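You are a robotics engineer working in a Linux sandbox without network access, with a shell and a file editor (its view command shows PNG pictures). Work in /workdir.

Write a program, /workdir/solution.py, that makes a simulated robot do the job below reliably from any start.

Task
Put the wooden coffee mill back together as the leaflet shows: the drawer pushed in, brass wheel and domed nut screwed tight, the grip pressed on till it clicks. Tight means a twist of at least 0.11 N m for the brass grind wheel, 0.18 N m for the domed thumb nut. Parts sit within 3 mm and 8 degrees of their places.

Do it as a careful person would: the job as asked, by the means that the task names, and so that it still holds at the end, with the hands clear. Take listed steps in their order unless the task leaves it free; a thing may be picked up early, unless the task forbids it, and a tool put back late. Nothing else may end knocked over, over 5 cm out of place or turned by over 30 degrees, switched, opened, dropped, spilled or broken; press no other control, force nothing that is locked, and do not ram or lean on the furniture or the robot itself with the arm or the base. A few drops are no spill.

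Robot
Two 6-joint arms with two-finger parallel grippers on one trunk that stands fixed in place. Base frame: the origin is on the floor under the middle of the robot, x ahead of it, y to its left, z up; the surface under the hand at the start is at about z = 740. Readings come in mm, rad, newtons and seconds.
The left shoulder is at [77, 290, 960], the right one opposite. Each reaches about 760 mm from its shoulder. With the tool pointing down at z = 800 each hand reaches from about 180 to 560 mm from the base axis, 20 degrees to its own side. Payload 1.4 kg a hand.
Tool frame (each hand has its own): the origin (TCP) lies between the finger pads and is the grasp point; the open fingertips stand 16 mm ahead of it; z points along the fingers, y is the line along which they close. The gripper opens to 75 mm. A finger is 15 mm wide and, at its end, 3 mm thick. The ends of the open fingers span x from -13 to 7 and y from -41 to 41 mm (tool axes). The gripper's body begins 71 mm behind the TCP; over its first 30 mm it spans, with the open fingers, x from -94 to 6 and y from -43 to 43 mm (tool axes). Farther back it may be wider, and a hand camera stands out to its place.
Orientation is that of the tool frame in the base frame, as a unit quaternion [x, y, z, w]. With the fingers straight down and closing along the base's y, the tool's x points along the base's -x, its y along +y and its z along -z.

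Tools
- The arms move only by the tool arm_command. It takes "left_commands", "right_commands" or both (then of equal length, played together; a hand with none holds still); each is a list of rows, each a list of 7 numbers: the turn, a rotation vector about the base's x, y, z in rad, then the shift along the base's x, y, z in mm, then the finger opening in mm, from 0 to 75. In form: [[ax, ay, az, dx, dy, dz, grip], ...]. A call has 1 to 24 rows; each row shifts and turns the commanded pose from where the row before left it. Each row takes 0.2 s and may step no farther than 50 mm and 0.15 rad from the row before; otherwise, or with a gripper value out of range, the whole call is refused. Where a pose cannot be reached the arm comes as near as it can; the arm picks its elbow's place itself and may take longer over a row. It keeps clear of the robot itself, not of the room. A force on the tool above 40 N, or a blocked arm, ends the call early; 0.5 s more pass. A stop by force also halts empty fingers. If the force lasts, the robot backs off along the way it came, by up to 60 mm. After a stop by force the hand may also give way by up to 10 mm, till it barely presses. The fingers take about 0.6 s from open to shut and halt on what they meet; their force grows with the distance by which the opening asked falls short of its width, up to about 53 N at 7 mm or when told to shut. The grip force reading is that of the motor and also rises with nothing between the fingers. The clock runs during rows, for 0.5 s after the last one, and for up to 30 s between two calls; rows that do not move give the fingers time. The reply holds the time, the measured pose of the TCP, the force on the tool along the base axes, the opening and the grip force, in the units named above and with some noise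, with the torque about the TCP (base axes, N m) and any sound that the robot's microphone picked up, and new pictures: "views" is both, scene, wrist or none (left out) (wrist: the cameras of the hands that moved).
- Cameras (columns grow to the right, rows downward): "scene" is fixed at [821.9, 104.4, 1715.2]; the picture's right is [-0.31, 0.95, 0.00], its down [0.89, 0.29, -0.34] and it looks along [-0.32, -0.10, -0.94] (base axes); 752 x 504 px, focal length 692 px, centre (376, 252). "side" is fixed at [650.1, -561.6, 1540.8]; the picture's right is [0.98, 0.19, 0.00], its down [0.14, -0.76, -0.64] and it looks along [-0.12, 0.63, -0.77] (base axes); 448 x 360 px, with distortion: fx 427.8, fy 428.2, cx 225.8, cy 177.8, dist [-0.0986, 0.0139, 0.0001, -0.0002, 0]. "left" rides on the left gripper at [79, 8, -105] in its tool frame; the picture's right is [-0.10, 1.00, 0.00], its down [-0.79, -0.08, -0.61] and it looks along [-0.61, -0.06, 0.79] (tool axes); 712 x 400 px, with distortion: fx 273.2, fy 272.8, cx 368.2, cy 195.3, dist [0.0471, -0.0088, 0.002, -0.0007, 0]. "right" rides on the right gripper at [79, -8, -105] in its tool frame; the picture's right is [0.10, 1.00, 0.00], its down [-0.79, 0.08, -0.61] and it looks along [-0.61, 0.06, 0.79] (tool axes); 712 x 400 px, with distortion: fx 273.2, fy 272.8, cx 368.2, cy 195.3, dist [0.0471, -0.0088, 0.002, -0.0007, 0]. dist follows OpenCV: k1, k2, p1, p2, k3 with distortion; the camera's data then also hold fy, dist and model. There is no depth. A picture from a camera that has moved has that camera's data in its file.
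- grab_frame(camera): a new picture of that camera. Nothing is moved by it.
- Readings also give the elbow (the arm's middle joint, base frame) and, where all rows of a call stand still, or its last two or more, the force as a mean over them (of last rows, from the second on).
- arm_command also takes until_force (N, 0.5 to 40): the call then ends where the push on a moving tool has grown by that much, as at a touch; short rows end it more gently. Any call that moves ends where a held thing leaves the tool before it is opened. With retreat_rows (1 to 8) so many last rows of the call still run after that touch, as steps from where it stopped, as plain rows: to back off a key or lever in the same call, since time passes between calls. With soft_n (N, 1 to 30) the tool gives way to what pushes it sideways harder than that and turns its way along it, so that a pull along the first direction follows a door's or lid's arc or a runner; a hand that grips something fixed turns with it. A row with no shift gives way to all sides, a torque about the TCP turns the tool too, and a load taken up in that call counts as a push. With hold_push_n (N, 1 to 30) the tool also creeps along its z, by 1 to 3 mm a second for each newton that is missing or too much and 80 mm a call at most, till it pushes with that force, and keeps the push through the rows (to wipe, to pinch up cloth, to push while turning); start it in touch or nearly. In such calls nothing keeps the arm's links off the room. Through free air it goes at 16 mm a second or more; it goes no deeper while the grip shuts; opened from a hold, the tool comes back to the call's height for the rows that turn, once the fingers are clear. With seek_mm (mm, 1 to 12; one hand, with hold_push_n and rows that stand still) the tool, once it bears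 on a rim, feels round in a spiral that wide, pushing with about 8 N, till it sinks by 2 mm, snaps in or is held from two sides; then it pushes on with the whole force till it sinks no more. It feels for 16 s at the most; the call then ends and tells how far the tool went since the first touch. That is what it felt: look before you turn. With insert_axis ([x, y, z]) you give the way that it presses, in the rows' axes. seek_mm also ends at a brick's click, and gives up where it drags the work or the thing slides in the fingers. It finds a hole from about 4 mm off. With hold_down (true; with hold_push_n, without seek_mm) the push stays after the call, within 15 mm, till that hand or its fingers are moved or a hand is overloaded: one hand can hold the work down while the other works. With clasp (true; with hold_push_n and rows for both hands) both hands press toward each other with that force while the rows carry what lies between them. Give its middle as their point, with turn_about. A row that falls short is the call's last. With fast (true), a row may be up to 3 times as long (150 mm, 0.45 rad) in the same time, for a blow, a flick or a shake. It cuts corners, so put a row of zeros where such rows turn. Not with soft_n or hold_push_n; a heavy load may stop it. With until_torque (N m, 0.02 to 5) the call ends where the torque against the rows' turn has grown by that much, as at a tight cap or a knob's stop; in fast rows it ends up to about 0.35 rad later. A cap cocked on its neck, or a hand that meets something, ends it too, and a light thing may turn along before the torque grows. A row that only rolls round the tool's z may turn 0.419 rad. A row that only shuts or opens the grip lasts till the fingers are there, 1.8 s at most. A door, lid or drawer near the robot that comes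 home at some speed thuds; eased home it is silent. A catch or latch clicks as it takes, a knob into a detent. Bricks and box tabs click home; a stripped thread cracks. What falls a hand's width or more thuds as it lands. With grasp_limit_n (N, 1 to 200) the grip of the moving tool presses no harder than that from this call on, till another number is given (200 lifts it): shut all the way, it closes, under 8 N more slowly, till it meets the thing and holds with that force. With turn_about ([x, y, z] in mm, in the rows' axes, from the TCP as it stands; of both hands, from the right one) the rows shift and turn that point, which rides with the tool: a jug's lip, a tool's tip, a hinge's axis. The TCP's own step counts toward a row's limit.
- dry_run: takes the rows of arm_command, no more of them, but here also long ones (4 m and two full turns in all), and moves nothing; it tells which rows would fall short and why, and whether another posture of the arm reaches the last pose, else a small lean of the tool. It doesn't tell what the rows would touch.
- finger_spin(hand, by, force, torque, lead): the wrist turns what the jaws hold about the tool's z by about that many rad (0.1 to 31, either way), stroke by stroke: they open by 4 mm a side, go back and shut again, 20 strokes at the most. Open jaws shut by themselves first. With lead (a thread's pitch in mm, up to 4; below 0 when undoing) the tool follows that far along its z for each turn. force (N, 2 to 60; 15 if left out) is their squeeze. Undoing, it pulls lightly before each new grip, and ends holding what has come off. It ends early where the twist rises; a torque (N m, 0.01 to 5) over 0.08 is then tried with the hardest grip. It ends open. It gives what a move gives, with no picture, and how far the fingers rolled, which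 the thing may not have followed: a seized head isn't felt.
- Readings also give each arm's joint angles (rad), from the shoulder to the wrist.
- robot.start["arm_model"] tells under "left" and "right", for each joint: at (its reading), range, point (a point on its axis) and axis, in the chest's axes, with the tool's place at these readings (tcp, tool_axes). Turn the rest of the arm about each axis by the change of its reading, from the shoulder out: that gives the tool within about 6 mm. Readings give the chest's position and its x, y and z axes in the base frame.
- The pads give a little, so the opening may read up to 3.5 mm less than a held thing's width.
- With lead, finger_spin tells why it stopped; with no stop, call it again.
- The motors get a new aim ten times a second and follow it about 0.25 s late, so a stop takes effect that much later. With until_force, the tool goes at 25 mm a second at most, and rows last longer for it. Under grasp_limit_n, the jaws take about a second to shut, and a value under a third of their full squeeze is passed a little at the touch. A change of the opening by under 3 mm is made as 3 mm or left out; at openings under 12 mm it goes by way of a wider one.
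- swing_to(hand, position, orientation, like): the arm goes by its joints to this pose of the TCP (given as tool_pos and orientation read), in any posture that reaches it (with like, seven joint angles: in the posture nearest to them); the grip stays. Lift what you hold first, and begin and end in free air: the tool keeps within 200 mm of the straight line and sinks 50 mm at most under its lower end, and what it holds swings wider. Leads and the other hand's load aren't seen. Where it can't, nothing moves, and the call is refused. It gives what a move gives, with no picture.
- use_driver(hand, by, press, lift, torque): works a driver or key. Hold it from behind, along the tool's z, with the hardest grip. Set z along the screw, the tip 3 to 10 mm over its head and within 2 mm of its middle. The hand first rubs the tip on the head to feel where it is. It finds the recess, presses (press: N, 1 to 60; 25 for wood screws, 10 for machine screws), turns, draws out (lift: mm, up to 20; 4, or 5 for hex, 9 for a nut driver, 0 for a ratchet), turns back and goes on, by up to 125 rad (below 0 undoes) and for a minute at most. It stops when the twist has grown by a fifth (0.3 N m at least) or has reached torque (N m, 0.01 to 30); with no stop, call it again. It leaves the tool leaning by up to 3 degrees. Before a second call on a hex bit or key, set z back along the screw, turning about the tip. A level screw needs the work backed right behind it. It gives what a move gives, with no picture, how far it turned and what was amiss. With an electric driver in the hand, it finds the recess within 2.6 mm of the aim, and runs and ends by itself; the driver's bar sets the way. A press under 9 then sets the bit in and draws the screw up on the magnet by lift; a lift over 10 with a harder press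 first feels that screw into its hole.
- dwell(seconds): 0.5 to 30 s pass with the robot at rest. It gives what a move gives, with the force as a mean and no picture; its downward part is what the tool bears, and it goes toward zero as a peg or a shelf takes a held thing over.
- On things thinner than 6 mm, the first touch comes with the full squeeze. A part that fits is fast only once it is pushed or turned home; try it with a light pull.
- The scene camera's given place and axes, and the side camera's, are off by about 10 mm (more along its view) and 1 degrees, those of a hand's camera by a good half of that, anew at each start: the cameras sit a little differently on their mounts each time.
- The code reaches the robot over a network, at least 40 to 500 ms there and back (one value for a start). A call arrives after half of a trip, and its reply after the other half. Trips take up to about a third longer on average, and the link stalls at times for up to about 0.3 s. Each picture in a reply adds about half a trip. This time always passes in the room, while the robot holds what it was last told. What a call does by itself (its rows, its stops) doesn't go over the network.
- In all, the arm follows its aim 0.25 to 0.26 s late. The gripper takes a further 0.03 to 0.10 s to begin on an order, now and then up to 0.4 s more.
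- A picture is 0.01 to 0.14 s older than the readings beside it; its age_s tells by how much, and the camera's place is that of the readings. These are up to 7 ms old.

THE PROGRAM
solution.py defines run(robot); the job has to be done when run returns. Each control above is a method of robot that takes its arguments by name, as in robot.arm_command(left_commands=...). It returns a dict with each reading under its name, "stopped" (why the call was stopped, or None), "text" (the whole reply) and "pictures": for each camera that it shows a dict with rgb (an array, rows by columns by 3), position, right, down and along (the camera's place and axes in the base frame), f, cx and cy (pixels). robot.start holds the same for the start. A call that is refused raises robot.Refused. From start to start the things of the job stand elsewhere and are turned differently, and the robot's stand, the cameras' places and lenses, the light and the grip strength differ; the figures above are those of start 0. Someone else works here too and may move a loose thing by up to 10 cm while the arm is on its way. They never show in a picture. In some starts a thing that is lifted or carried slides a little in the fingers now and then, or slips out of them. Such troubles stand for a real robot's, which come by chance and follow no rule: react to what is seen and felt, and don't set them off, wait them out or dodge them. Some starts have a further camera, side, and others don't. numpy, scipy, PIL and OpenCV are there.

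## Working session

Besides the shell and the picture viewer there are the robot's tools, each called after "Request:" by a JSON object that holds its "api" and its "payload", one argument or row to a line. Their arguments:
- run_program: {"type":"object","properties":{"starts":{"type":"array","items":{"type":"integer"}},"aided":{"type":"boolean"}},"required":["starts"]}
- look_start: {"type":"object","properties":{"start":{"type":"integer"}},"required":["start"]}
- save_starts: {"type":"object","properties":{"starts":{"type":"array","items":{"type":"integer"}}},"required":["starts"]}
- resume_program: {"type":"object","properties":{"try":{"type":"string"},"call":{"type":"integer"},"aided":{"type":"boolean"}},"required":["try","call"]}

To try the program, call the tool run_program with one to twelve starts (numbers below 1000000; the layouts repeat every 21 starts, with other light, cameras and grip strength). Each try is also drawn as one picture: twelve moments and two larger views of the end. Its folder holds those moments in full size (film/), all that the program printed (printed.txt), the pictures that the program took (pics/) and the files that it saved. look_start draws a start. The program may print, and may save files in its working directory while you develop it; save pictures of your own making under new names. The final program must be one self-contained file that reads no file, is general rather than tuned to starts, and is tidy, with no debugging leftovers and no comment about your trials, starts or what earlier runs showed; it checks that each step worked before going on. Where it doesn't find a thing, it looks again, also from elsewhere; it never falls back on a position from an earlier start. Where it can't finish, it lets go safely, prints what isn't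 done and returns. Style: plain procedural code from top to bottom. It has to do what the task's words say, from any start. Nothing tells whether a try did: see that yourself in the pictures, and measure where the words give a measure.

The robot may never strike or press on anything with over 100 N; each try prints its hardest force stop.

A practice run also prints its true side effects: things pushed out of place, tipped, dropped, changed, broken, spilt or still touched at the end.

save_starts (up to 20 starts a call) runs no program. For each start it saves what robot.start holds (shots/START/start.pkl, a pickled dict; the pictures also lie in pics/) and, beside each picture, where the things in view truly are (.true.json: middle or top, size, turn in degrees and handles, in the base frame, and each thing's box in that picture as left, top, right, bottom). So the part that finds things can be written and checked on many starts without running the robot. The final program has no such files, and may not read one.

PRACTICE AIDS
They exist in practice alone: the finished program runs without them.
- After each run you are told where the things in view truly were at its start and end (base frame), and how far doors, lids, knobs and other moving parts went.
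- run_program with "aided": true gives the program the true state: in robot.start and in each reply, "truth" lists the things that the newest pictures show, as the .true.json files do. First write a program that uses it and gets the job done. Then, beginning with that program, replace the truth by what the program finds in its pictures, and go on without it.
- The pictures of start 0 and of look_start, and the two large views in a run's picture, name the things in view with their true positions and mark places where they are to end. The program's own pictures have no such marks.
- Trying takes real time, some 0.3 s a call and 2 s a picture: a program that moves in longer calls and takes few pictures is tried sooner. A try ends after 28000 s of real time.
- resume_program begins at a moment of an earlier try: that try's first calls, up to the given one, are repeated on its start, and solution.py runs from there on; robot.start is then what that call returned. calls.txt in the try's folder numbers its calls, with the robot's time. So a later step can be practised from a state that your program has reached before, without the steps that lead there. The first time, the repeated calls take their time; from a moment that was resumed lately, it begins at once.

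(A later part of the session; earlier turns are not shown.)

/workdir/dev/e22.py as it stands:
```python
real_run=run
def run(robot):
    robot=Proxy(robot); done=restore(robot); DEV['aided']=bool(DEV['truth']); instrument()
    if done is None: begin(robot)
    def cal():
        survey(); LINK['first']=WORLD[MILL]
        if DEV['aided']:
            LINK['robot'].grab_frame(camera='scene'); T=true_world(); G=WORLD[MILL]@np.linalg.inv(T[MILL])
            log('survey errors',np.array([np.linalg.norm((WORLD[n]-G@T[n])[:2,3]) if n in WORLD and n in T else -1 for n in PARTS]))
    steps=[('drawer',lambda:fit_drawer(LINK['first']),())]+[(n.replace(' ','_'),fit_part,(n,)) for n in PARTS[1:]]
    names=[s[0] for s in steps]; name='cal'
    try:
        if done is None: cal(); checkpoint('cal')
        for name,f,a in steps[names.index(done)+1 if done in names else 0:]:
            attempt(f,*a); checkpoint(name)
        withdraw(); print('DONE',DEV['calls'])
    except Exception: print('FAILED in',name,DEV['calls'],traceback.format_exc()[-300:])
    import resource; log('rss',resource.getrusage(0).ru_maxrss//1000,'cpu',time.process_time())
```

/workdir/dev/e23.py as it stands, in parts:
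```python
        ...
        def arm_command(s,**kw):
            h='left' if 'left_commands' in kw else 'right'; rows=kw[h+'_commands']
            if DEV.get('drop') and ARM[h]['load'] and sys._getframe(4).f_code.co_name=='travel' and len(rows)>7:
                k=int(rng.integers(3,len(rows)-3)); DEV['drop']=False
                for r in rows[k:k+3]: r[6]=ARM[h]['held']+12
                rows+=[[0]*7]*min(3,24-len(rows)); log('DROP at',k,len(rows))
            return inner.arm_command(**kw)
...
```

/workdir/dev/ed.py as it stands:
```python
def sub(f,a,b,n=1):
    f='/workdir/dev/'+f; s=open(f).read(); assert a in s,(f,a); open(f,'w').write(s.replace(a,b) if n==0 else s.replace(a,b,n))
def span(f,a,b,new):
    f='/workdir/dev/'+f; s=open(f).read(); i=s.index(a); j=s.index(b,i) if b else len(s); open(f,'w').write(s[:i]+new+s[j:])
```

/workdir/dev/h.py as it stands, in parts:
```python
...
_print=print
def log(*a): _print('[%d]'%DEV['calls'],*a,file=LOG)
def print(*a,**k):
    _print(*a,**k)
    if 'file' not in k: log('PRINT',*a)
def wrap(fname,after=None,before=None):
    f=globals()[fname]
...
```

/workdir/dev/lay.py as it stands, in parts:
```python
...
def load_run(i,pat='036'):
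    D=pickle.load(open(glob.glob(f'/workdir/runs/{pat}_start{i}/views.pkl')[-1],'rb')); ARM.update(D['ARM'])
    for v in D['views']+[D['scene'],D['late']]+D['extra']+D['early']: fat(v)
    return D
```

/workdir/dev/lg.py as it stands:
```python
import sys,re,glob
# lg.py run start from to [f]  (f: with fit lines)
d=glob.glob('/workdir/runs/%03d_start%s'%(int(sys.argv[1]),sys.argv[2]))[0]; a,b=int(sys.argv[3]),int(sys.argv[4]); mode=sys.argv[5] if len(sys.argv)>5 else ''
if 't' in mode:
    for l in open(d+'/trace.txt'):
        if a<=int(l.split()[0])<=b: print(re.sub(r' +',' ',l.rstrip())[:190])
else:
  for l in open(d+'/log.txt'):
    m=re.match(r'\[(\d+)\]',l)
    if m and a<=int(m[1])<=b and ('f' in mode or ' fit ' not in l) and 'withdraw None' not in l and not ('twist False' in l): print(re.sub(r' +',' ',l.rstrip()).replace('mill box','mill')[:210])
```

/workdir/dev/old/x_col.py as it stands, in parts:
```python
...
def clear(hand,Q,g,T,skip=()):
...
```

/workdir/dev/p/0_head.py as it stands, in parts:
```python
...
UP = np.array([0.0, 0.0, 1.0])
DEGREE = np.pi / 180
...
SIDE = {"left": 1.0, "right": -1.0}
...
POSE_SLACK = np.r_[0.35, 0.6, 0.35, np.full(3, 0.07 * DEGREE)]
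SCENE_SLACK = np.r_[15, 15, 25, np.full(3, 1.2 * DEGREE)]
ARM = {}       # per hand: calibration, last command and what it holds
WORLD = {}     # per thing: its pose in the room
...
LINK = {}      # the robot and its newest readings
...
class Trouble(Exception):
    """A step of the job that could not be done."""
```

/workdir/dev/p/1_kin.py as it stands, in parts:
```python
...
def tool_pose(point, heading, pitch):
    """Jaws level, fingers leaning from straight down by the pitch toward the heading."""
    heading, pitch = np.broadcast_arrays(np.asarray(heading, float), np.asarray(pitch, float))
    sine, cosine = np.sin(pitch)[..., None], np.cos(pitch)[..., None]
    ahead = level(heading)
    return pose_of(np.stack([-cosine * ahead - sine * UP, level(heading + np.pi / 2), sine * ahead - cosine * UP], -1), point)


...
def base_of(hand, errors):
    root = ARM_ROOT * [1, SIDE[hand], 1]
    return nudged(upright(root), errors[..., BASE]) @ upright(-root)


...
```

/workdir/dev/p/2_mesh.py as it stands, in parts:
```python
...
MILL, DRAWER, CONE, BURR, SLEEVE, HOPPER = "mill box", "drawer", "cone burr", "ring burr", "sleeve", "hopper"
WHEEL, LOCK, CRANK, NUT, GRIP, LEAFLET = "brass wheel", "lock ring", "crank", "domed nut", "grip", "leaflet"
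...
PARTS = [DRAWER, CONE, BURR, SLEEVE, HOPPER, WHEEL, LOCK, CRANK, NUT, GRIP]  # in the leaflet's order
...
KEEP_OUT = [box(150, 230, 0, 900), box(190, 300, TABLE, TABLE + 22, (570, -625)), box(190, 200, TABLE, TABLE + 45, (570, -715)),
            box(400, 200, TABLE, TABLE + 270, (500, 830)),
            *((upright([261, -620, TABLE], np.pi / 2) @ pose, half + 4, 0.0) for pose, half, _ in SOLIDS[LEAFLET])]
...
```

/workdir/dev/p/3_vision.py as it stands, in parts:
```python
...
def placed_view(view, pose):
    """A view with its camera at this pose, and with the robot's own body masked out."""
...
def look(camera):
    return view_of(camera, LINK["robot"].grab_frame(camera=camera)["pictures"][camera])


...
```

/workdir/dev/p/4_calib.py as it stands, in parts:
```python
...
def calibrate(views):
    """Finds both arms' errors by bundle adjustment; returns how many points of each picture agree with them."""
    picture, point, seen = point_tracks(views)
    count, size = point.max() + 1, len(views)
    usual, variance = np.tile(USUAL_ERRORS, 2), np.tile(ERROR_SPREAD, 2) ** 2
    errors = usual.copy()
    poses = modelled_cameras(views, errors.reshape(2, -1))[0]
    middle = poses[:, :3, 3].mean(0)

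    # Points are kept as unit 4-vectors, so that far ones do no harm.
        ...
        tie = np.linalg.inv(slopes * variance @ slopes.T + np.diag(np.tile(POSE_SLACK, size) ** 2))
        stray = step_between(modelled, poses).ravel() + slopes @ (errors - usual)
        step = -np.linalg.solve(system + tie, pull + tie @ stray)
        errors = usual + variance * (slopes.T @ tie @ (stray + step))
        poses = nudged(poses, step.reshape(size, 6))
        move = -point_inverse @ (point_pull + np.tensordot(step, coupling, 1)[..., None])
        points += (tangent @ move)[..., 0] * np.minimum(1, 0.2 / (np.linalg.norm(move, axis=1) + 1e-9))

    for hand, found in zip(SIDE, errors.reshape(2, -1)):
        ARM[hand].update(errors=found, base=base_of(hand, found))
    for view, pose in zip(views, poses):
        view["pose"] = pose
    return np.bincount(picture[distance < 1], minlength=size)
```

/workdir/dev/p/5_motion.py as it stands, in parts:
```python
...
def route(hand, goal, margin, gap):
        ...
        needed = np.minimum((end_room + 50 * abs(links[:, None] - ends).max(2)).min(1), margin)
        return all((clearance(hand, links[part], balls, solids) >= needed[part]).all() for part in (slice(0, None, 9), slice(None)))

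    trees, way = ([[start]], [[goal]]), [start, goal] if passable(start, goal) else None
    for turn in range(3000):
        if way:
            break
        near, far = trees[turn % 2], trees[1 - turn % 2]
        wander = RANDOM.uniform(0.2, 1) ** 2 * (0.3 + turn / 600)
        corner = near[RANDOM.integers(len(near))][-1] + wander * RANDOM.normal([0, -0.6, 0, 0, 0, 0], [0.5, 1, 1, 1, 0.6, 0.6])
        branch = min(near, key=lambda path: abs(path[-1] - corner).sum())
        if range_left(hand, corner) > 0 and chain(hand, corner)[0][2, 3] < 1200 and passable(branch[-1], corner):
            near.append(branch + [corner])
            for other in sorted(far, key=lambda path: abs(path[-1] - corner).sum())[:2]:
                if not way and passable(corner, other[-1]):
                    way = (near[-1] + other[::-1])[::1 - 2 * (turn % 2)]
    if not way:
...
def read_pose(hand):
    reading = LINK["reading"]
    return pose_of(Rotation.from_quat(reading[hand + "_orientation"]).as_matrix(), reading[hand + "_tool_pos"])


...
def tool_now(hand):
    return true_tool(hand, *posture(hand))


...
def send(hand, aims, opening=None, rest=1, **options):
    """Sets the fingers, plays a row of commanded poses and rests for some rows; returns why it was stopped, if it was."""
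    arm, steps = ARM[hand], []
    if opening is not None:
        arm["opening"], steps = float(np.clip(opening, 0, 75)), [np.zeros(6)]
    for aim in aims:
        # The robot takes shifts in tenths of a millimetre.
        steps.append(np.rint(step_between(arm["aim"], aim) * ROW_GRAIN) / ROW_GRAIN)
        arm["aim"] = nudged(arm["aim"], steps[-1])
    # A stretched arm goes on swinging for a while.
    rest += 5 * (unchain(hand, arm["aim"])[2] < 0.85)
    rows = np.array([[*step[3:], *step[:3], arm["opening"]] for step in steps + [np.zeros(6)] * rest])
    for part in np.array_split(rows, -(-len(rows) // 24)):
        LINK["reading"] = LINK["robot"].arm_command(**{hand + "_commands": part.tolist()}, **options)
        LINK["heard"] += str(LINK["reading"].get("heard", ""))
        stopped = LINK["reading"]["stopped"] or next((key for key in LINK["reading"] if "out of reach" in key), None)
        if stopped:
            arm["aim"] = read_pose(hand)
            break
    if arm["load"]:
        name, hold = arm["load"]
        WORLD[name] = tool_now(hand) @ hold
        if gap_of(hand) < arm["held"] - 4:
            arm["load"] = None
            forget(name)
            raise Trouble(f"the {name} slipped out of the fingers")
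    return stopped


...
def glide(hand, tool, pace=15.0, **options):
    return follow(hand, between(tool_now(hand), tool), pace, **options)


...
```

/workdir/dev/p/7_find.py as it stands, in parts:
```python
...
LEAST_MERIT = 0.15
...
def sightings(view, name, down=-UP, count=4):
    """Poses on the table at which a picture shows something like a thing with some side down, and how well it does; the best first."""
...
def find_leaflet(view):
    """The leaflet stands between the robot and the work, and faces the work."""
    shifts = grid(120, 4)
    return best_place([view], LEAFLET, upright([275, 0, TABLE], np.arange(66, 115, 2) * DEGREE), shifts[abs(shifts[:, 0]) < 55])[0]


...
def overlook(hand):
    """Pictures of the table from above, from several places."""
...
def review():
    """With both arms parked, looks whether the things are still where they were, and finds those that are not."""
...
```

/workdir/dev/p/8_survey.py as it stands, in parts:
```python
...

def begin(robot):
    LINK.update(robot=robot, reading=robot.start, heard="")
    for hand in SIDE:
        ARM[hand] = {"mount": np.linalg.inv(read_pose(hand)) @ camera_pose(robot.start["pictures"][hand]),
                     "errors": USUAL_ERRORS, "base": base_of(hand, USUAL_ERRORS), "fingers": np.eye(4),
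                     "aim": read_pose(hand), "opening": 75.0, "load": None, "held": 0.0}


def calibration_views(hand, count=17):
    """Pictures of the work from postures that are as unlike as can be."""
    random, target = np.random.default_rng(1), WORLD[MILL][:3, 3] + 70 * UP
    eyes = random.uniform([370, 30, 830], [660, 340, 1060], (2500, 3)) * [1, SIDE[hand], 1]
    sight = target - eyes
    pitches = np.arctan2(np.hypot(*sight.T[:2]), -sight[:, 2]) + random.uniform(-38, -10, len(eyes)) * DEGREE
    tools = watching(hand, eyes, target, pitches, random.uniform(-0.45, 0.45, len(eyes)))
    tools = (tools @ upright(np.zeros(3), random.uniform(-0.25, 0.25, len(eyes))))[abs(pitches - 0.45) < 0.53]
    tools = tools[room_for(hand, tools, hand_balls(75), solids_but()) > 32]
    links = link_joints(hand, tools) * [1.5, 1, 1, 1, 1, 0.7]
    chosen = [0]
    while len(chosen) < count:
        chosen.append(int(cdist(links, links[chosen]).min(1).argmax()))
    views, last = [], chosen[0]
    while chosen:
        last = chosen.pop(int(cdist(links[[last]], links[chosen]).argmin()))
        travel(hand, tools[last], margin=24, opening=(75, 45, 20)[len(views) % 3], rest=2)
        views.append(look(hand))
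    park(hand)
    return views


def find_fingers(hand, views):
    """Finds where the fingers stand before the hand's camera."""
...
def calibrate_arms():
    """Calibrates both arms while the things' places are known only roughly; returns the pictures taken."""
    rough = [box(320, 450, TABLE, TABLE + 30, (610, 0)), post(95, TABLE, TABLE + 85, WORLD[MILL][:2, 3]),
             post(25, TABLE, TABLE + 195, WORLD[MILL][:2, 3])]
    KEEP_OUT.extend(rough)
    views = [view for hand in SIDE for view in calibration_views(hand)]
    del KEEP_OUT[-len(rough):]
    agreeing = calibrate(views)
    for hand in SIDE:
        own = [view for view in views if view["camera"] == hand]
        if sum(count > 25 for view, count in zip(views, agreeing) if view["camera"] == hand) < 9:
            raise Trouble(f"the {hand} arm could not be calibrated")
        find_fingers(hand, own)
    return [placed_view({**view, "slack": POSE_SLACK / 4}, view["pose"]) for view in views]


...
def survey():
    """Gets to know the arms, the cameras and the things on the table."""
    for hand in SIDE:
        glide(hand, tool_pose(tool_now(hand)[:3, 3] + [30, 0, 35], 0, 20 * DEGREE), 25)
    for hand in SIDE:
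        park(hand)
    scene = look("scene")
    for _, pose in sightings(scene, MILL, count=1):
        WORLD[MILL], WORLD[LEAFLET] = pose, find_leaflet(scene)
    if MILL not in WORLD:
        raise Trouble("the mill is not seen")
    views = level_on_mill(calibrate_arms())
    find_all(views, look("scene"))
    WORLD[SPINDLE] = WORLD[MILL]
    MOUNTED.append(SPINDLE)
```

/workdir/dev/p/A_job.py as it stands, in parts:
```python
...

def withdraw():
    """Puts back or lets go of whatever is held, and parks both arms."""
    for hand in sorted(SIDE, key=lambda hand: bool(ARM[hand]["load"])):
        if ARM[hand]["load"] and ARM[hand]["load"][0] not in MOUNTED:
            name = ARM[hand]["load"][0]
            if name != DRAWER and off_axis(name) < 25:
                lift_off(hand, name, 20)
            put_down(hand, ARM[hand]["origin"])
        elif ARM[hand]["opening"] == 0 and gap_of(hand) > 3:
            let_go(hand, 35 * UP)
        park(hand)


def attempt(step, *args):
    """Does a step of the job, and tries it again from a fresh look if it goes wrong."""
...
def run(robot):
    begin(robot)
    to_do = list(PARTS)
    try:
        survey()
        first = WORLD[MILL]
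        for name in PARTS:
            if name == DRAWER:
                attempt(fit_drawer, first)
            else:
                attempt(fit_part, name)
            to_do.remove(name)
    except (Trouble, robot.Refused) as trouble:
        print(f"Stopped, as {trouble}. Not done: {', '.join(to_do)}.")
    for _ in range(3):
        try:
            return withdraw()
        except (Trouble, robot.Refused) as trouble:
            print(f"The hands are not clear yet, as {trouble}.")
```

Request:
{"api": "run_program", "payload": {
  "starts": [26,29,39,42,43,45,47,48,50,51],
  "aided": true
}}

```text
start 26: the program ran to its end; ended at 1446 s after 618 calls; force stops 0; side effects: none; picture: runs/057_start26/film.png
truly, at the start (base frame, mm): table mill box middle [484.0, -11.0, 835.0], turned 79.0 degrees; cone burr middle [610.0, -86.0, 753.0], turned 124.0 degrees; ring burr middle [456.0, -158.0, 750.0], turned 98.0 degrees; white sleeve middle [576.0, -138.0, 751.0], turned 95.0 degrees; green hopper middle [455.0, -261.0, 764.0], turned 76.0 degrees; red lock ring middle [553.0, 112.0, 744.0], turned 104.0 degrees; black crank middle [487.0, 161.0, 751.0], turned 94.0 degrees; grounds tray middle [650.0, -213.0, 759.0], turned -17.0 degrees; brass grind wheel middle [420.0, 111.0, 746.0], turned 88.0 degrees; domed thumb nut middle [566.0, 163.0, 751.0], turned 64.0 degrees; wooden crank grip middle [543.0, 216.0, 759.0], turned 121.0 degrees; leaflet middle [275.0, 5.0, 873.0], turned 93.0 degrees; deck board middle [380.0, 730.0, 747.0], turned 180.0 degrees; blue clock rim middle [490.0, -415.0, 749.0], turned 90.0 degrees
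truly, at the end (base frame, mm): table mill box middle [457.0, 5.0, 835.0], turned 79.0 degrees; cone burr middle [458.0, 6.0, 838.0], turned 147.0 degrees; ring burr middle [457.0, 6.0, 835.0], turned 112.0 degrees; white sleeve middle [457.0, 6.0, 862.0], turned 119.0 degrees; green hopper middle [458.0, 6.0, 855.0], turned 80.0 degrees; red lock ring middle [457.0, 5.0, 897.0], turned 90.0 degrees; black crank middle [465.0, 43.0, 912.0], turned 78.0 degrees; grounds tray middle [478.0, 1.0, 773.0], turned 78.0 degrees; brass grind wheel middle [457.0, 5.0, 887.0], turned 148.0 degrees; domed thumb nut middle [457.0, 5.0, 928.0], turned -6.0 degrees; wooden crank grip middle [473.0, 82.0, 927.0], turned 105.0 degrees; blue clock rim middle [490.0, -415.0, 749.0], turned 90.0 degrees; leaflet middle [261.0, -620.0, 873.0], turned 90.0 degrees; red clock hand middle [633.0, -393.0, 746.0], turned 160.0 degrees; tide clock case middle [515.0, -620.0, 760.0], turned 90.0 degrees; clock cell middle [644.0, -485.0, 755.0], turned 90.0 degrees
DONE 618

start 29: the program ran to its end; ended at 1761 s after 686 calls; force stops 0; side effects: none; picture: runs/057_start29/film.png
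truly, at the start (base frame, mm): table mill box middle [500.0, -17.0, 835.0], turned 100.0 degrees; cone burr middle [529.0, -148.0, 753.0], turned 98.0 degrees; ring burr middle [430.0, -129.0, 750.0], turned 88.0 degrees; white sleeve middle [559.0, -245.0, 751.0], turned 108.0 degrees; green hopper middle [461.0, -235.0, 764.0], turned 81.0 degrees; red lock ring middle [492.0, 211.0, 744.0], turned 86.0 degrees; black crank middle [546.0, 149.0, 751.0], turned 74.0 degrees; grounds tray middle [694.0, -115.0, 759.0], turned -14.0 degrees; brass grind wheel middle [423.0, 137.0, 746.0], turned 83.0 degrees; domed thumb nut middle [655.0, 151.0, 751.0], turned 104.0 degrees; wooden crank grip middle [612.0, 253.0, 759.0], turned 116.0 degrees; leaflet middle [261.0, -620.0, 873.0], turned 90.0 degrees; blue clock rim middle [490.0, -415.0, 749.0], turned 90.0 degrees; deck board middle [380.0, 730.0, 747.0], turned 180.0 degrees; tide clock case middle [515.0, -620.0, 760.0], turned 90.0 degrees; clock cell middle [644.0, -485.0, 755.0], turned 90.0 degrees
truly, at the end (base frame, mm): table mill box middle [496.0, -18.0, 835.0], turned 98.0 degrees; cone burr middle [497.0, -18.0, 838.0], turned 99.0 degrees; ring burr middle [497.0, -18.0, 835.0], turned 67.0 degrees; white sleeve middle [497.0, -18.0, 862.0], turned 126.0 degrees; green hopper middle [497.0, -18.0, 855.0], turned 98.0 degrees; red lock ring middle [496.0, -19.0, 897.0], turned 81.0 degrees; black crank middle [491.0, 19.0, 912.0], turned 97.0 degrees; grounds tray middle [517.0, -16.0, 773.0], turned 98.0 degrees; brass grind wheel middle [496.0, -18.0, 887.0], turned 122.0 degrees; domed thumb nut middle [496.0, -18.0, 928.0], turned 87.0 degrees; wooden crank grip middle [486.0, 59.0,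 928.0], turned 90.0 degrees; blue clock rim middle [490.0, -415.0, 749.0], turned 90.0 degrees; leaflet middle [261.0, -620.0, 873.0], turned 90.0 degrees; tide clock case middle [515.0, -620.0, 760.0], turned 90.0 degrees; red clock hand middle [633.0, -393.0, 746.0], turned 160.0 degrees; clock cell middle [644.0, -485.0, 755.0], turned 90.0 degrees
Trying again, as the lock ring is not where it was.
DONE 686

start 39: the program ran to its end; ended at 1868 s after 739 calls; force stops 0; side effects: none; picture: runs/057_start39/film.png
truly, at the start (base frame, mm): table mill box middle [455.0, 8.0, 835.0], turned 84.0 degrees; cone burr middle [606.0, -44.0, 753.0], turned 65.0 degrees; ring burr middle [450.0, -113.0, 750.0], turned 92.0 degrees; white sleeve middle [534.0, -182.0, 751.0], turned 77.0 degrees; green hopper middle [442.0, -228.0, 764.0], turned 79.0 degrees; red lock ring middle [407.0, 204.0, 744.0], turned 111.0 degrees; black crank middle [511.0, 188.0, 751.0], turned 72.0 degrees; grounds tray middle [711.0, -83.0, 759.0], turned 10.0 degrees; brass grind wheel middle [431.0, 126.0, 746.0], turned 59.0 degrees; domed thumb nut middle [705.0, 9.0, 751.0], turned 127.0 degrees; wooden crank grip middle [631.0, 97.0, 759.0], turned 76.0 degrees; leaflet middle [261.0, -10.0, 873.0], turned 90.0 degrees; leaflet middle [261.0, -620.0, 873.0], turned 90.0 degrees; blue clock rim middle [490.0, -415.0, 749.0], turned 90.0 degrees; tide clock case middle [515.0, -620.0, 760.0], turned 90.0 degrees
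truly, at the end (base frame, mm): table mill box middle [453.0, 11.0, 835.0], turned 81.0 degrees; cone burr middle [454.0, 11.0, 838.0], turned 59.0 degrees; ring burr middle [453.0, 11.0, 835.0], turned 72.0 degrees; white sleeve middle [454.0, 11.0, 862.0], turned 117.0 degrees; green hopper middle [454.0, 12.0, 855.0], turned 81.0 degrees; red lock ring middle [453.0, 10.0, 897.0], turned 133.0 degrees; black crank middle [460.0, 48.0, 912.0], turned 78.0 degrees; grounds tray middle [474.0, 7.0, 773.0], turned 81.0 degrees; brass grind wheel middle [453.0, 11.0, 887.0], turned 104.0 degrees; domed thumb nut middle [453.0, 11.0, 928.0], turned 98.0 degrees; wooden crank grip middle [469.0, 87.0, 928.0], turned 67.0 degrees; blue clock rim middle [490.0, -415.0, 749.0], turned 90.0 degrees; leaflet middle [261.0, -620.0, 873.0], turned 90.0 degrees; red clock hand middle [634.0, -393.0, 746.0], turned 160.0 degrees; tide clock case middle [515.0, -620.0, 760.0], turned 90.0 degrees; clock cell middle [644.0, -485.0, 755.0], turned 90.0 degrees
Trying again, as the lock ring is not where it was.
Trying again, as the fingers have missed the domed nut.
Trying again, as the domed nut cannot be taken that way.
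DONE 739

start 42: the program ran to its end; ended at 1561 s after 635 calls; force stops 0; side effects: none; picture: runs/057_start42/film.png
truly, at the start (base frame, mm): table mill box middle [503.0, -16.0, 835.0], turned 102.0 degrees; cone burr middle [523.0, -135.0, 753.0], turned 94.0 degrees; ring burr middle [442.0, -133.0, 750.0], turned 84.0 degrees; white sleeve middle [674.0, -105.0, 751.0], turned 97.0 degrees; green hopper middle [447.0, -230.0, 764.0], turned 93.0 degrees; red lock ring middle [395.0, 284.0, 744.0], turned 73.0 degrees; black crank middle [516.0, 160.0, 751.0], turned 61.0 degrees; grounds tray middle [744.0, -86.0, 759.0], turned -12.0 degrees; brass grind wheel middle [427.0, 97.0, 746.0], turned 78.0 degrees; domed thumb nut middle [619.0, -1.0, 751.0], turned 74.0 degrees; wooden crank grip middle [489.0, 257.0, 759.0], turned 98.0 degrees; leaflet middle [271.0, 70.0, 873.0], turned 78.0 degrees; blue clock rim middle [490.0, -415.0, 749.0], turned 90.0 degrees; leaflet middle [261.0, -620.0, 873.0], turned 90.0 degrees; red clock hand middle [634.0, -393.0, 746.0], turned 160.0 degrees
truly, at the end (base frame, mm): table mill box middle [488.0, -19.0, 835.0], turned 102.0 degrees; cone burr middle [488.0, -19.0, 838.0], turned 101.0 degrees; ring burr middle [488.0, -18.0, 835.0], turned 100.0 degrees; white sleeve middle [487.0, -19.0, 862.0], turned 117.0 degrees; green hopper middle [488.0, -19.0, 855.0], turned 102.0 degrees; red lock ring middle [488.0, -19.0, 897.0], turned 108.0 degrees; black crank middle [479.0, 18.0, 912.0], turned 104.0 degrees; grounds tray middle [508.0, -15.0, 773.0], turned 102.0 degrees; brass grind wheel middle [488.0, -19.0, 887.0], turned 156.0 degrees; domed thumb nut middle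 [488.0, -19.0, 928.0], turned 73.0 degrees; wooden crank grip middle [469.0, 57.0, 927.0], turned 84.0 degrees; blue clock rim middle [490.0, -415.0, 749.0], turned 90.0 degrees; leaflet middle [261.0, -620.0, 873.0], turned 90.0 degrees; red clock hand middle [634.0, -393.0, 746.0], turned 160.0 degrees; tide clock case middle [515.0, -620.0, 760.0], turned 90.0 degrees; clock cell middle [644.0, -485.0, 755.0], turned 90.0 degrees
DONE 635

start 43: the program ran to its end; ended at 1631 s after 652 calls; force stops 0; side effects: none; picture: runs/057_start43/film.png
truly, at the start (base frame, mm): table mill box middle [524.0, -15.0, 835.0], turned 87.0 degrees; cone burr middle [518.0, -150.0, 753.0], turned 118.0 degrees; ring burr middle [438.0, -157.0, 750.0], turned 74.0 degrees; white sleeve middle [528.0, -219.0, 751.0], turned 88.0 degrees; green hopper middle [437.0, -252.0, 764.0], turned 90.0 degrees; red lock ring middle [446.0, 145.0, 744.0], turned 80.0 degrees; black crank middle [547.0, 153.0, 751.0], turned 66.0 degrees; grounds tray middle [655.0, -159.0, 759.0], turned 21.0 degrees; brass grind wheel middle [458.0, 93.0, 746.0], turned 105.0 degrees; domed thumb nut middle [679.0, 117.0, 751.0], turned 68.0 degrees; wooden crank grip middle [734.0, 121.0, 759.0], turned 99.0 degrees; leaflet middle [269.0, 2.0, 873.0], turned 88.0 degrees; leaflet middle [261.0, -620.0, 873.0], turned 90.0 degrees; blue clock rim middle [490.0, -415.0, 749.0], turned 90.0 degrees; tide clock case middle [515.0, -620.0, 760.0], turned 90.0 degrees
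truly, at the end (base frame, mm): table mill box middle [525.0, -11.0, 835.0], turned 85.0 degrees; cone burr middle [524.0, -11.0, 838.0], turned 145.0 degrees; ring burr middle [525.0, -10.0, 835.0], turned 105.0 degrees; white sleeve middle [525.0, -11.0, 862.0], turned 133.0 degrees; green hopper middle [525.0, -10.0, 855.0], turned 86.0 degrees; red lock ring middle [525.0, -11.0, 897.0], turned 62.0 degrees; black crank middle [528.0, 27.0, 912.0], turned 84.0 degrees; grounds tray middle [545.0, -13.0, 773.0], turned 85.0 degrees; brass grind wheel middle [525.0, -11.0, 887.0], turned 161.0 degrees; domed thumb nut middle [525.0, -11.0, 928.0], turned 60.0 degrees; wooden crank grip middle [532.0, 67.0, 928.0], turned 93.0 degrees; blue clock rim middle [490.0, -415.0, 749.0], turned 90.0 degrees; leaflet middle [261.0, -620.0, 873.0], turned 90.0 degrees; red clock hand middle [633.0, -393.0, 746.0], turned 160.0 degrees; tide clock case middle [515.0, -620.0, 760.0], turned 90.0 degrees; clock cell middle [644.0, -485.0, 755.0], turned 90.0 degrees
DONE 652

start 45: the program ran to its end; ended at 1860 s after 690 calls; force stops 0; side effects: none; picture: runs/057_start45/film.png
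truly, at the start (base frame, mm): table mill box middle [500.0, -14.0, 835.0], turned 84.0 degrees; cone burr middle [608.0, -64.0, 753.0], turned 64.0 degrees; ring burr middle [473.0, -151.0, 750.0], turned 81.0 degrees; white sleeve middle [514.0, -216.0, 751.0], turned 65.0 degrees; green hopper middle [440.0, -246.0, 764.0], turned 99.0 degrees; red lock ring middle [519.0, 233.0, 744.0], turned 82.0 degrees; black crank middle [564.0, 133.0, 751.0], turned 102.0 degrees; grounds tray middle [743.0, -79.0, 759.0], turned 8.0 degrees; brass grind wheel middle [404.0, 91.0, 746.0], turned 96.0 degrees; domed thumb nut middle [624.0, 44.0, 751.0], turned 70.0 degrees; wooden crank grip middle [502.0, 105.0, 759.0], turned 50.0 degrees; leaflet middle [261.0, -620.0, 873.0], turned 90.0 degrees; blue clock rim middle [490.0, -415.0, 749.0], turned 90.0 degrees; tide clock case middle [515.0, -620.0, 760.0], turned 90.0 degrees; deck board middle [380.0, 730.0, 747.0], turned 180.0 degrees
truly, at the end (base frame, mm): table mill box middle [499.0, -15.0, 835.0], turned 82.0 degrees; cone burr middle [500.0, -15.0, 838.0], turned 25.0 degrees; ring burr middle [499.0, -14.0, 835.0], turned 111.0 degrees; white sleeve middle [499.0, -15.0, 862.0], turned 77.0 degrees; green hopper middle [500.0, -14.0, 855.0], turned 83.0 degrees; red lock ring middle [499.0, -16.0, 897.0], turned 57.0 degrees; black crank middle [505.0, 22.0, 912.0], turned 80.0 degrees; grounds tray middle [519.0, -19.0, 773.0], turned 82.0 degrees; brass grind wheel middle [499.0, -15.0, 887.0], turned 162.0 degrees; domed thumb nut middle [499.0, -15.0, 928.0], turned 79.0 degrees; wooden crank grip middle [512.0, 62.0, 927.0], turned 61.0 degrees; blue clock rim middle [490.0, -415.0, 749.0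], turned 90.0 degrees; leaflet middle [261.0, -620.0, 873.0], turned 90.0 degrees; red clock hand middle [633.0, -393.0, 746.0], turned 160.0 degrees; tide clock case middle [515.0, -620.0, 760.0], turned 90.0 degrees; clock cell middle [644.0, -485.0, 755.0], turned 90.0 degrees
DONE 690

start 47: the program ran to its end; ended at 1662 s after 632 calls; force stops 0; side effects: none; picture: runs/057_start47/film.png
truly, at the start (base frame, mm): table mill box middle [484.0, -11.0, 835.0], turned 79.0 degrees; cone burr middle [610.0, -86.0, 753.0], turned 124.0 degrees; ring burr middle [456.0, -158.0, 750.0], turned 98.0 degrees; white sleeve middle [576.0, -138.0, 751.0], turned 95.0 degrees; green hopper middle [455.0, -261.0, 764.0], turned 76.0 degrees; red lock ring middle [553.0, 112.0, 744.0], turned 104.0 degrees; black crank middle [487.0, 161.0, 751.0], turned 94.0 degrees; grounds tray middle [650.0, -213.0, 759.0], turned -17.0 degrees; brass grind wheel middle [420.0, 111.0, 746.0], turned 88.0 degrees; domed thumb nut middle [566.0, 163.0, 751.0], turned 64.0 degrees; wooden crank grip middle [543.0, 216.0, 759.0], turned 121.0 degrees; leaflet middle [275.0, 5.0, 873.0], turned 93.0 degrees; leaflet middle [261.0, -620.0, 873.0], turned 90.0 degrees; blue clock rim middle [490.0, -415.0, 749.0], turned 90.0 degrees; tide clock case middle [515.0, -620.0, 760.0], turned 90.0 degrees; clock cell middle [644.0, -485.0, 755.0], turned 90.0 degrees
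truly, at the end (base frame, mm): table mill box middle [482.0, 18.0, 835.0], turned 70.0 degrees; cone burr middle [482.0, 18.0, 838.0], turned 150.0 degrees; ring burr middle [482.0, 18.0, 835.0], turned 108.0 degrees; white sleeve middle [482.0, 19.0, 862.0], turned 113.0 degrees; green hopper middle [482.0, 19.0, 855.0], turned 71.0 degrees; red lock ring middle [482.0, 17.0, 897.0], turned 96.0 degrees; black crank middle [495.0, 54.0, 912.0], turned 69.0 degrees; grounds tray middle [501.0, 10.0, 773.0], turned 70.0 degrees; brass grind wheel middle [482.0, 18.0, 887.0], turned 147.0 degrees; domed thumb nut middle [482.0, 18.0, 928.0], turned 23.0 degrees; wooden crank grip middle [509.0, 91.0, 927.0], turned 106.0 degrees; blue clock rim middle [490.0, -415.0, 749.0], turned 90.0 degrees; leaflet middle [261.0, -620.0, 873.0], turned 90.0 degrees; red clock hand middle [633.0, -393.0, 746.0], turned 160.0 degrees; tide clock case middle [515.0, -620.0, 760.0], turned 90.0 degrees; clock cell middle [644.0, -485.0, 755.0], turned 90.0 degrees
DONE 632

start 48: the program ran to its end; ended at 1726 s after 632 calls; force stops 0; side effects: none; picture: runs/057_start48/film.png
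truly, at the start (base frame, mm): table mill box middle [461.0, -7.0, 835.0], turned 98.0 degrees; cone burr middle [646.0, -55.0, 753.0], turned 68.0 degrees; ring burr middle [422.0, -164.0, 750.0], turned 85.0 degrees; white sleeve middle [519.0, -127.0, 751.0], turned 76.0 degrees; green hopper middle [454.0, -255.0, 764.0], turned 80.0 degrees; red lock ring middle [439.0, 230.0, 744.0], turned 94.0 degrees; black crank middle [550.0, 142.0, 751.0], turned 56.0 degrees; grounds tray middle [647.0, -232.0, 759.0], turned 39.0 degrees; brass grind wheel middle [453.0, 137.0, 746.0], turned 73.0 degrees; domed thumb nut middle [603.0, 62.0, 751.0], turned 64.0 degrees; wooden crank grip middle [627.0, 218.0, 759.0], turned 115.0 degrees; leaflet middle [261.0, -620.0, 873.0], turned 90.0 degrees; leaflet middle [275.0, -13.0, 873.0], turned 89.0 degrees; blue clock rim middle [490.0, -415.0, 749.0], turned 90.0 degrees; tide clock case middle [515.0, -620.0, 760.0], turned 90.0 degrees; clock cell middle [644.0, -485.0, 755.0], turned 90.0 degrees
truly, at the end (base frame, mm): table mill box middle [460.0, -9.0, 835.0], turned 96.0 degrees; cone burr middle [460.0, -9.0, 838.0], turned 65.0 degrees; ring burr middle [460.0, -9.0, 835.0], turned 87.0 degrees; white sleeve middle [460.0, -9.0, 862.0], turned 90.0 degrees; green hopper middle [460.0, -9.0, 855.0], turned 96.0 degrees; red lock ring middle [459.0, -10.0, 897.0], turned 67.0 degrees; black crank middle [455.0, 28.0, 912.0], turned 96.0 degrees; grounds tray middle [480.0, -8.0, 773.0], turned 96.0 degrees; brass grind wheel middle [460.0, -9.0, 887.0], turned 104.0 degrees; domed thumb nut middle [460.0, -9.0, 928.0], turned 55.0 degrees; wooden crank grip middle [450.0, 68.0, 928.0], turned 96.0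 degrees; blue clock rim middle [490.0, -415.0, 749.0], turned 90.0 degrees; leaflet middle [261.0, -620.0, 873.0], turned 90.0 degrees; red clock hand middle [634.0, -393.0, 746.0], turned 160.0 degrees; tide clock case middle [515.0, -620.0, 760.0], turned 90.0 degrees; clock cell middle [644.0, -485.0, 755.0], turned 90.0 degrees
DONE 632

start 50: the program ran to its end; ended at 1742 s after 687 calls; force stops 0; side effects: none; picture: runs/057_start50/film.png
truly, at the start (base frame, mm): table mill box middle [500.0, -17.0, 835.0], turned 100.0 degrees; cone burr middle [529.0, -148.0, 753.0], turned 98.0 degrees; ring burr middle [430.0, -129.0, 750.0], turned 88.0 degrees; white sleeve middle [559.0, -245.0, 751.0], turned 108.0 degrees; green hopper middle [461.0, -235.0, 764.0], turned 81.0 degrees; red lock ring middle [492.0, 211.0, 744.0], turned 86.0 degrees; black crank middle [546.0, 149.0, 751.0], turned 74.0 degrees; grounds tray middle [694.0, -115.0, 759.0], turned -14.0 degrees; brass grind wheel middle [423.0, 137.0, 746.0], turned 83.0 degrees; domed thumb nut middle [655.0, 151.0, 751.0], turned 104.0 degrees; wooden crank grip middle [612.0, 253.0, 759.0], turned 116.0 degrees; leaflet middle [261.0, -620.0, 873.0], turned 90.0 degrees; leaflet middle [285.0, -13.0, 873.0], turned 92.0 degrees; blue clock rim middle [490.0, -415.0, 749.0], turned 90.0 degrees; tide clock case middle [515.0, -620.0, 760.0], turned 90.0 degrees; clock cell middle [644.0, -485.0, 755.0], turned 90.0 degrees
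truly, at the end (base frame, mm): table mill box middle [495.0, -17.0, 835.0], turned 97.0 degrees; cone burr middle [495.0, -18.0, 838.0], turned 101.0 degrees; ring burr middle [495.0, -17.0, 835.0], turned 66.0 degrees; white sleeve middle [495.0, -17.0, 862.0], turned 126.0 degrees; green hopper middle [495.0, -17.0, 855.0], turned 95.0 degrees; red lock ring middle [495.0, -18.0, 897.0], turned 61.0 degrees; black crank middle [489.0, 20.0, 912.0], turned 97.0 degrees; grounds tray middle [515.0, -15.0, 773.0], turned 97.0 degrees; brass grind wheel middle [495.0, -17.0, 887.0], turned 121.0 degrees; domed thumb nut middle [495.0, -17.0, 928.0], turned 65.0 degrees; wooden crank grip middle [484.0, 60.0, 927.0], turned 93.0 degrees; blue clock rim middle [490.0, -415.0, 749.0], turned 90.0 degrees; leaflet middle [261.0, -620.0, 873.0], turned 90.0 degrees; tide clock case middle [515.0, -620.0, 760.0], turned 90.0 degrees; red clock hand middle [633.0, -393.0, 746.0], turned 160.0 degrees; clock cell middle [644.0, -485.0, 755.0], turned 90.0 degrees
   [283] STOP stopped in row 6 (right hand): the held thing left the tool; the commanded pose is now the measured one
Trying again, as the hopper slipped out of the fingers.
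DONE 687

start 51: the simulator could not run this start; take another
```

```bash
cd /workdir/dev; grep -n PRINT /workdir/runs/057_start39/log.txt; python3 lg.py 57 39 520 600 f | grep -v "fit [3-9]" | cut -c1-190; ls /workdir/runs/057_start51 2>/dev/null | head -5; tail -3 /workdir/runs/057_start51/log.txt
```

```text
261:[431] PRINT Trying again, as the lock ring is not where it was.
346:[526] PRINT Trying again, as the fingers have missed the domed nut.
407:[577] PRINT Trying again, as the domed nut cannot be taken that way.
474:[739] PRINT DONE 739
[525] shut at [13.9 -6.1 20. ]
[526] PRINT Trying again, as the fingers have missed the domed nut.
[528] fit 1 mill 0.87/610 d[-0.9 -0.1 -0. ] 0.0
[528] fit 1 grip 0.89/18 d[-0. 0. -0.] 0.0
[528] fit 1 domed nut 0.21/28 d[-0.1 -0. 0. ] 0.0
[528] overlook
[537] overlook
[546] cands domed nut 1 | 0.46 0.88 [727. 28.] 0 | 0.37 0.71 [724. 27.] 90 | 0.30 0.61 [724. 24.] 180 | 0.21 0.45 [ 321. -256.] 0
[546] cands domed nut 8 | 0.46 0.89 [727. 28.] 0 | 0.44 0.89 [727. 28.] 0 | 0.44 0.89 [727. 28.] 0 | 0.34 0.69 [723. 29.] 90
[551] fit 2 domed nut 0.91/90 d[ 0.4 0.1 -0.2] 0.0
[551] fit 2 domed nut 0.55/100 d[ 1. -0.7 -0.1] 0.8
[551] fit 2 domed nut 0.91/90 d[ 2.1 -1.1 -0.2] 0.0
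[551] fit 2 domed nut 0.91/90 d[ 1.1 -1.1 -0.2] 0.0
[551] fit 2 domed nut 0.59/105 d[ 0.3 0.2 -0.1] 1.9
[551] fit 2 domed nut 0.64/108 d[ 0.7 -0.8 -0.1] 0.0
[551] fit 2 domed nut 0.55/109 d[ 0. -1.1 -0. ] 0.0
[551] fit 2 domed nut 0.27/95 d[ 0.9 -0.1 -0.1] 0.0
[551] fit 2 domed nut 0.38/78 d[ 0.5 -4.2 -0. ] 0.0
[551] fit 2 domed nut 0.19/136 d[-0.6 0.8 -0.1] 0.0
[551] fit 2 domed nut 0.39/71 d[-1.3 -0.2 -0. ] 0.0
[551] fit 2 domed nut 0.27/66 d[ 0.6 -6.8 0. ] 2.6
[551] fit 2 domed nut 0.45/74 d[-0.2 -1.6 -0. ] 0.0
[551] cands domed nut 2 | 0.43 0.82 [725. 28.] 0 | 0.42 0.82 [725. 28.] 0 | 0.28 0.50 [719. 36.] 90 | 0.28 0.58 [712. 36.] 180
[552] examined domed nut True [724.6 27.8 750.6] 0 TRUE [717.0, 29.0, 751.0] tilt 0 yaw 109.0
[552] no regrasp domed nut
[552] fetch domed nut left hd -52 p 56 jaw 26 to [703.1 55.4 739.8] cpu 202
[552] take domed nut left hd -52 p 56 jaw 26 [724.6 27.8 739.8] lean 0 cpu 202
[554] fit 1 domed nut 1.00/63 d[ 2.4 -3.4 -2. ] 0.0
[554] fit 1 domed nut 0.94/65 d[ 4.1 -5.5 -1.1] 0.0
[560] shut at [13.6 -6.2 19.7]
[562] took domed nut gap 21.8
[569] fit 1 domed nut 0.56/68 d[-0.4 1.1 -0.7] 0.0
[569] fit 1 domed nut 0.96/67 d[ 3.9 -4.3 -1.2] 0.0
[569] put down [703.1 55.4 739.8]
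[571] take domed nut left hd -25 p 52 [706.2 59.6 738.8] lean 0 cpu 203
[577] fit 2 domed nut 0.92/85 d[ 5.9 -2.3 -2.7] 0.0
[577] fit 2 domed nut 0.83/78 d[ 2. -0.1 -1.2] 0.0
[577] PRINT Trying again, as the domed nut cannot be taken that way.
[579] fit 1 mill 0.87/613 d[-0.5 0.1 -0. ] 0.1
[579] fit 1 grip 0.89/18 d[ 0. 0. -0.] 0.0
[579] fit 1 domed nut 0.60/25 d[-0.9 0.7 0. ] 0.0
[579] take domed nut left hd -20 p 52 [711.1 58.1 740. ] lean 0 cpu 204
[582] fit 1 domed nut 0.86/58 d[ 3.4 -2.8 -3.3] 0.0
[582] fit 1 domed nut 0.98/61 d[ 2.4 -1. -0.9] 0.0
[584] shut at [ 9.1 -0.7 16.2]
[586] took domed nut gap 24.4
[586] ease 122
[592] fit 2 mill 0.80/1227 d[ 2.7 -0.3 -0. ] 0.0
[592] fit 2 mill 0.52/1208 d[ 2. 1.5 -1. ] 0.6
[592] likeliest domed nut [-1.6 0.7 -0.4]
[592] fit 2 domed nut 0.92/76 d[-0.1 0. -0. ] 0.9
[592] likeliest spindle [-0.6 0.1 0.4]
[592] hold [ 1.6 5. 200.8] yaw -60.0 lean 3.6 tip [-0.6 0.1]
[599] lower True [ 1.1 -0.4 183.4] yaw -59.9 lean 0.4 TRUE domed nut [ -0. 0. 183.] yaw 49.0 tilt 0 | mill [453. 11.] 81.0 0tail: cannot open '/workdir/runs/057_start51/log.txt' for reading: No such file or directory
```

```bash
cd /workdir/dev; cp -r p p_bak57; cat > x.py <<'E'
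from ed import *
sub('p/5_motion.py',"""        LINK["reading"] = LINK["robot"].arm_command(**{hand + "_commands": part.tolist()}, **options)
""","""        try:
            LINK["reading"] = LINK["robot"].arm_command(**{hand + "_commands": part.tolist()}, **options)
        except LINK["robot"].Refused as refusal:
            arm["aim"] = read_pose(hand)
            raise Trouble(f"a move of the {hand} arm was refused ({refusal})") from refusal
""")
sub('p/4_calib.py','''    """Finds both arms' errors by bundle adjustment; returns how many points of each picture agree with them."""''','''    """Finds both arms' errors, and the views' poses, by bundle adjustment."""''')
span('p/4_calib.py',"    for hand, found in zip(SIDE, errors.reshape(2, -1)):\n",None,'''    agreeing = np.bincount(picture[distance < 1], minlength=size)
    if any(sum(points > 25 for view, points in zip(views, agreeing) if view["camera"] == hand) < 9 for hand in SIDE):
        raise Trouble("too few pictures of the hand cameras agree")
    for hand, found in zip(SIDE, errors.reshape(2, -1)):
        ARM[hand].update(errors=found, base=base_of(hand, found))
    for view, pose in zip(views, poses):
        view["pose"] = pose


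''')
sub('p/4_calib.py','sum(points > 25 for view, points in zip(views, agreeing)','sum(number > 25 for view, number in zip(views, agreeing)')
sub('p/8_survey.py','''    random, target = np.random.default_rng(1), WORLD[MILL][:3, 3] + 70 * UP
''','''    target = WORLD[MILL][:3, 3] + 70 * UP
''')
sub('p/8_survey.py','random.uniform','RANDOM.uniform',0)
span('p/8_survey.py',"    KEEP_OUT.extend(rough)\n","    return [placed_view({**view",'''    KEEP_OUT.extend(rough)
    try:
        views = [view for hand in SIDE for view in calibration_views(hand)]
    finally:
        del KEEP_OUT[-len(rough):]
    calibrate(views)
    for hand in SIDE:
        find_fingers(hand, [view for view in views if view["camera"] == hand])
''')
sub('p/8_survey.py','''def begin(robot):
''','''def begin(robot):
    """Takes the first readings, and eases the wrists off the ends of their range."""
''')
sub('p/8_survey.py','''"load": None, "held": 0.0}

''','''"load": None, "held": 0.0}
    for hand in SIDE:
        glide(hand, tool_pose(tool_now(hand)[:3, 3] + [30, 0, 35], 0, 20 * DEGREE), 25)


def sight_mill():
    """Finds the leaflet and the mill roughly: with the scene camera or, failing that, from the hands."""
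    WORLD.clear()
    WORLD[LEAFLET] = find_leaflet(look("scene"))
    for camera in ("scene", *SIDE):
        views = overlook(camera) if camera in SIDE else [look(camera)]
        score, pose = max((seen for view in views for seen in sightings(view, MILL)), key=lambda seen: seen[0], default=(0, None))
        if score > LEAST_MERIT:
            WORLD[MILL] = pose
            return
    raise Trouble("the mill is not seen")

''')
span('p/8_survey.py',"    for hand in SIDE:\n        glide(hand, tool_pose(tool_now(hand)[:3, 3] + [30, 0, 35], 0, 20 * DEGREE), 25)\n    for hand in SIDE:\n        park","    views = level_on_mill","    sight_mill()\n")
sub('p/A_job.py','''            withdraw()
            review()
            return step(*args)
        except Trouble as trouble:''','''            withdraw()
            if step is not survey:
                review()
            return step(*args)
        except Exception as trouble:''')
sub('p/A_job.py','''    begin(robot)
    to_do = list(PARTS)
    try:
        survey()
''','''    to_do = list(PARTS)
    try:
        begin(robot)
        attempt(survey)
''')
sub('p/A_job.py','except (Trouble, robot.Refused) as trouble','except Exception as trouble',0)
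sub('e22.py',"        survey(); LINK","        attempt(survey); LINK")
sub('h.py',"    if 'file' not in k: log('PRINT',*a)","    if 'file' not in k: log('PRINT',*a)\n    if 'file' not in k and sys.exc_info()[1] and not isinstance(sys.exc_info()[1],Trouble): log(traceback.format_exc()); _print('CRASH',traceback.format_exc()[-400:])")
E
python3 x.py; sed -n 1,30p p/8_survey.py; tail -14 p/8_survey.py
cat > t80.py <<'E'
from lay import *
for i in (0,2,3,4,5,6,9,11,13,15,18):
    D=load_run(i); WORLD.clear(); scene={**D['scene'],'slack':SCENE_SLACK}
    a=sightings(scene,MILL); WORLD[LEAFLET]=find_leaflet(scene); b=sightings(scene,MILL)
    f=lambda L:' '.join('%.2f %s'%(s,P[:2,3]) for s,P in L[:2])
    e=max((s for v in D['extra'] for s in sightings({**v,'slack':POSE_SLACK},MILL)),key=lambda s:s[0],default=None)
    print(i,D['mill'][:2,3],f(a),'|',f(b),'|',e and f([e]))
E
python3 t80.py
```

```text
# ---------------------------------------------------------------- getting to know the room

def begin(robot):
    """Takes the first readings, and eases the wrists off the ends of their range."""
    LINK.update(robot=robot, reading=robot.start, heard="")
    for hand in SIDE:
        ARM[hand] = {"mount": np.linalg.inv(read_pose(hand)) @ camera_pose(robot.start["pictures"][hand]),
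                     "errors": USUAL_ERRORS, "base": base_of(hand, USUAL_ERRORS), "fingers": np.eye(4),
                     "aim": read_pose(hand), "opening": 75.0, "load": None, "held": 0.0}
    for hand in SIDE:
        glide(hand, tool_pose(tool_now(hand)[:3, 3] + [30, 0, 35], 0, 20 * DEGREE), 25)


def sight_mill():
    """Finds the leaflet and the mill roughly: with the scene camera or, failing that, from the hands."""
    WORLD.clear()
    WORLD[LEAFLET] = find_leaflet(look("scene"))
    for camera in ("scene", *SIDE):
        views = overlook(camera) if camera in SIDE else [look(camera)]
        score, pose = max((seen for view in views for seen in sightings(view, MILL)), key=lambda seen: seen[0], default=(0, None))
        if score > LEAST_MERIT:
            WORLD[MILL] = pose
            return
    raise Trouble("the mill is not seen")


def calibration_views(hand, count=17):
    """Pictures of the work from postures that are as unlike as can be."""
    target = WORLD[MILL][:3, 3] + 70 * UP
    eyes = RANDOM.uniform([370, 30, 830], [660, 340, 1060], (2500, 3)) * [1, SIDE[hand], 1]
                if share > GOOD_SHARE:
                    WORLD[name] = pose
    register(scene, views)


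def survey():
    """Gets to know the arms, the cameras and the things on the table."""
    sight_mill()
    views = level_on_mill(calibrate_arms())
    find_all(views, look("scene"))
    WORLD[SPINDLE] = WORLD[MILL]
    MOUNTED.append(SPINDLE)


0 [503. -16.] 0.45 [496.  -4.] 0.26 [524.   0.] | 0.45 [496.  -4.] 0.26 [524.   0.] | 0.44 [504.  -8.]
2 [452.  -7.] 0.47 [448.   4.] 0.32 [424.   8.] | 0.41 [448.   4.] 0.28 [424.   8.] | 0.35 [452.  12.]
3 [500. -14.] 0.49 [520. -24.] 0.32 [488. -24.] | 0.49 [520. -24.] 0.33 [488. -20.] | 0.34 [488. -12.]
4 [464.   9.] 0.46 [472.  20.] 0.32 [436.  16.] | 0.44 [472.  20.] 0.28 [448.  16.] | 0.32 [464.   8.]
5 [484. -11.] 0.56 [484. -16.] 0.25 [488.   8.] | 0.56 [484. -16.] 0.25 [488.   8.] | 0.35 [480.  -8.]
6 [461.  -7.] 0.46 [472.   8.] 0.30 [496.  12.] | 0.41 [472.   8.] 0.30 [496.  12.] | 0.28 [464.  -8.]
9 [483. -19.] 0.52 [496. -52.] 0.31 [500. -28.] | 0.52 [496. -52.] 0.31 [500. -28.] | 0.29 [480. -20.]
11 [465. -23.] 0.45 [476. -24.] 0.29 [500. -20.] | 0.40 [476. -24.] 0.30 [504. -24.] | 0.20 [476. -20.]
13 [451.   3.] 0.52 [436.   8.] 0.32 [412.  12.] | 0.45 [440.   8.] 0.28 [416.   8.] | 0.42 [448.   4.]
15 [465.  -2.] 0.49 [476.  12.] 0.24 [448.   4.] | 0.49 [476.  12.] 0.23 [448.   4.] | 0.28 [472.   0.]
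18 [455.   8.] 0.53 [436.   4.] 0.30 [408.   8.] | 0.53 [436.   4.] 0.27 [412.   8.] | 0.40 [456.  12.]
```

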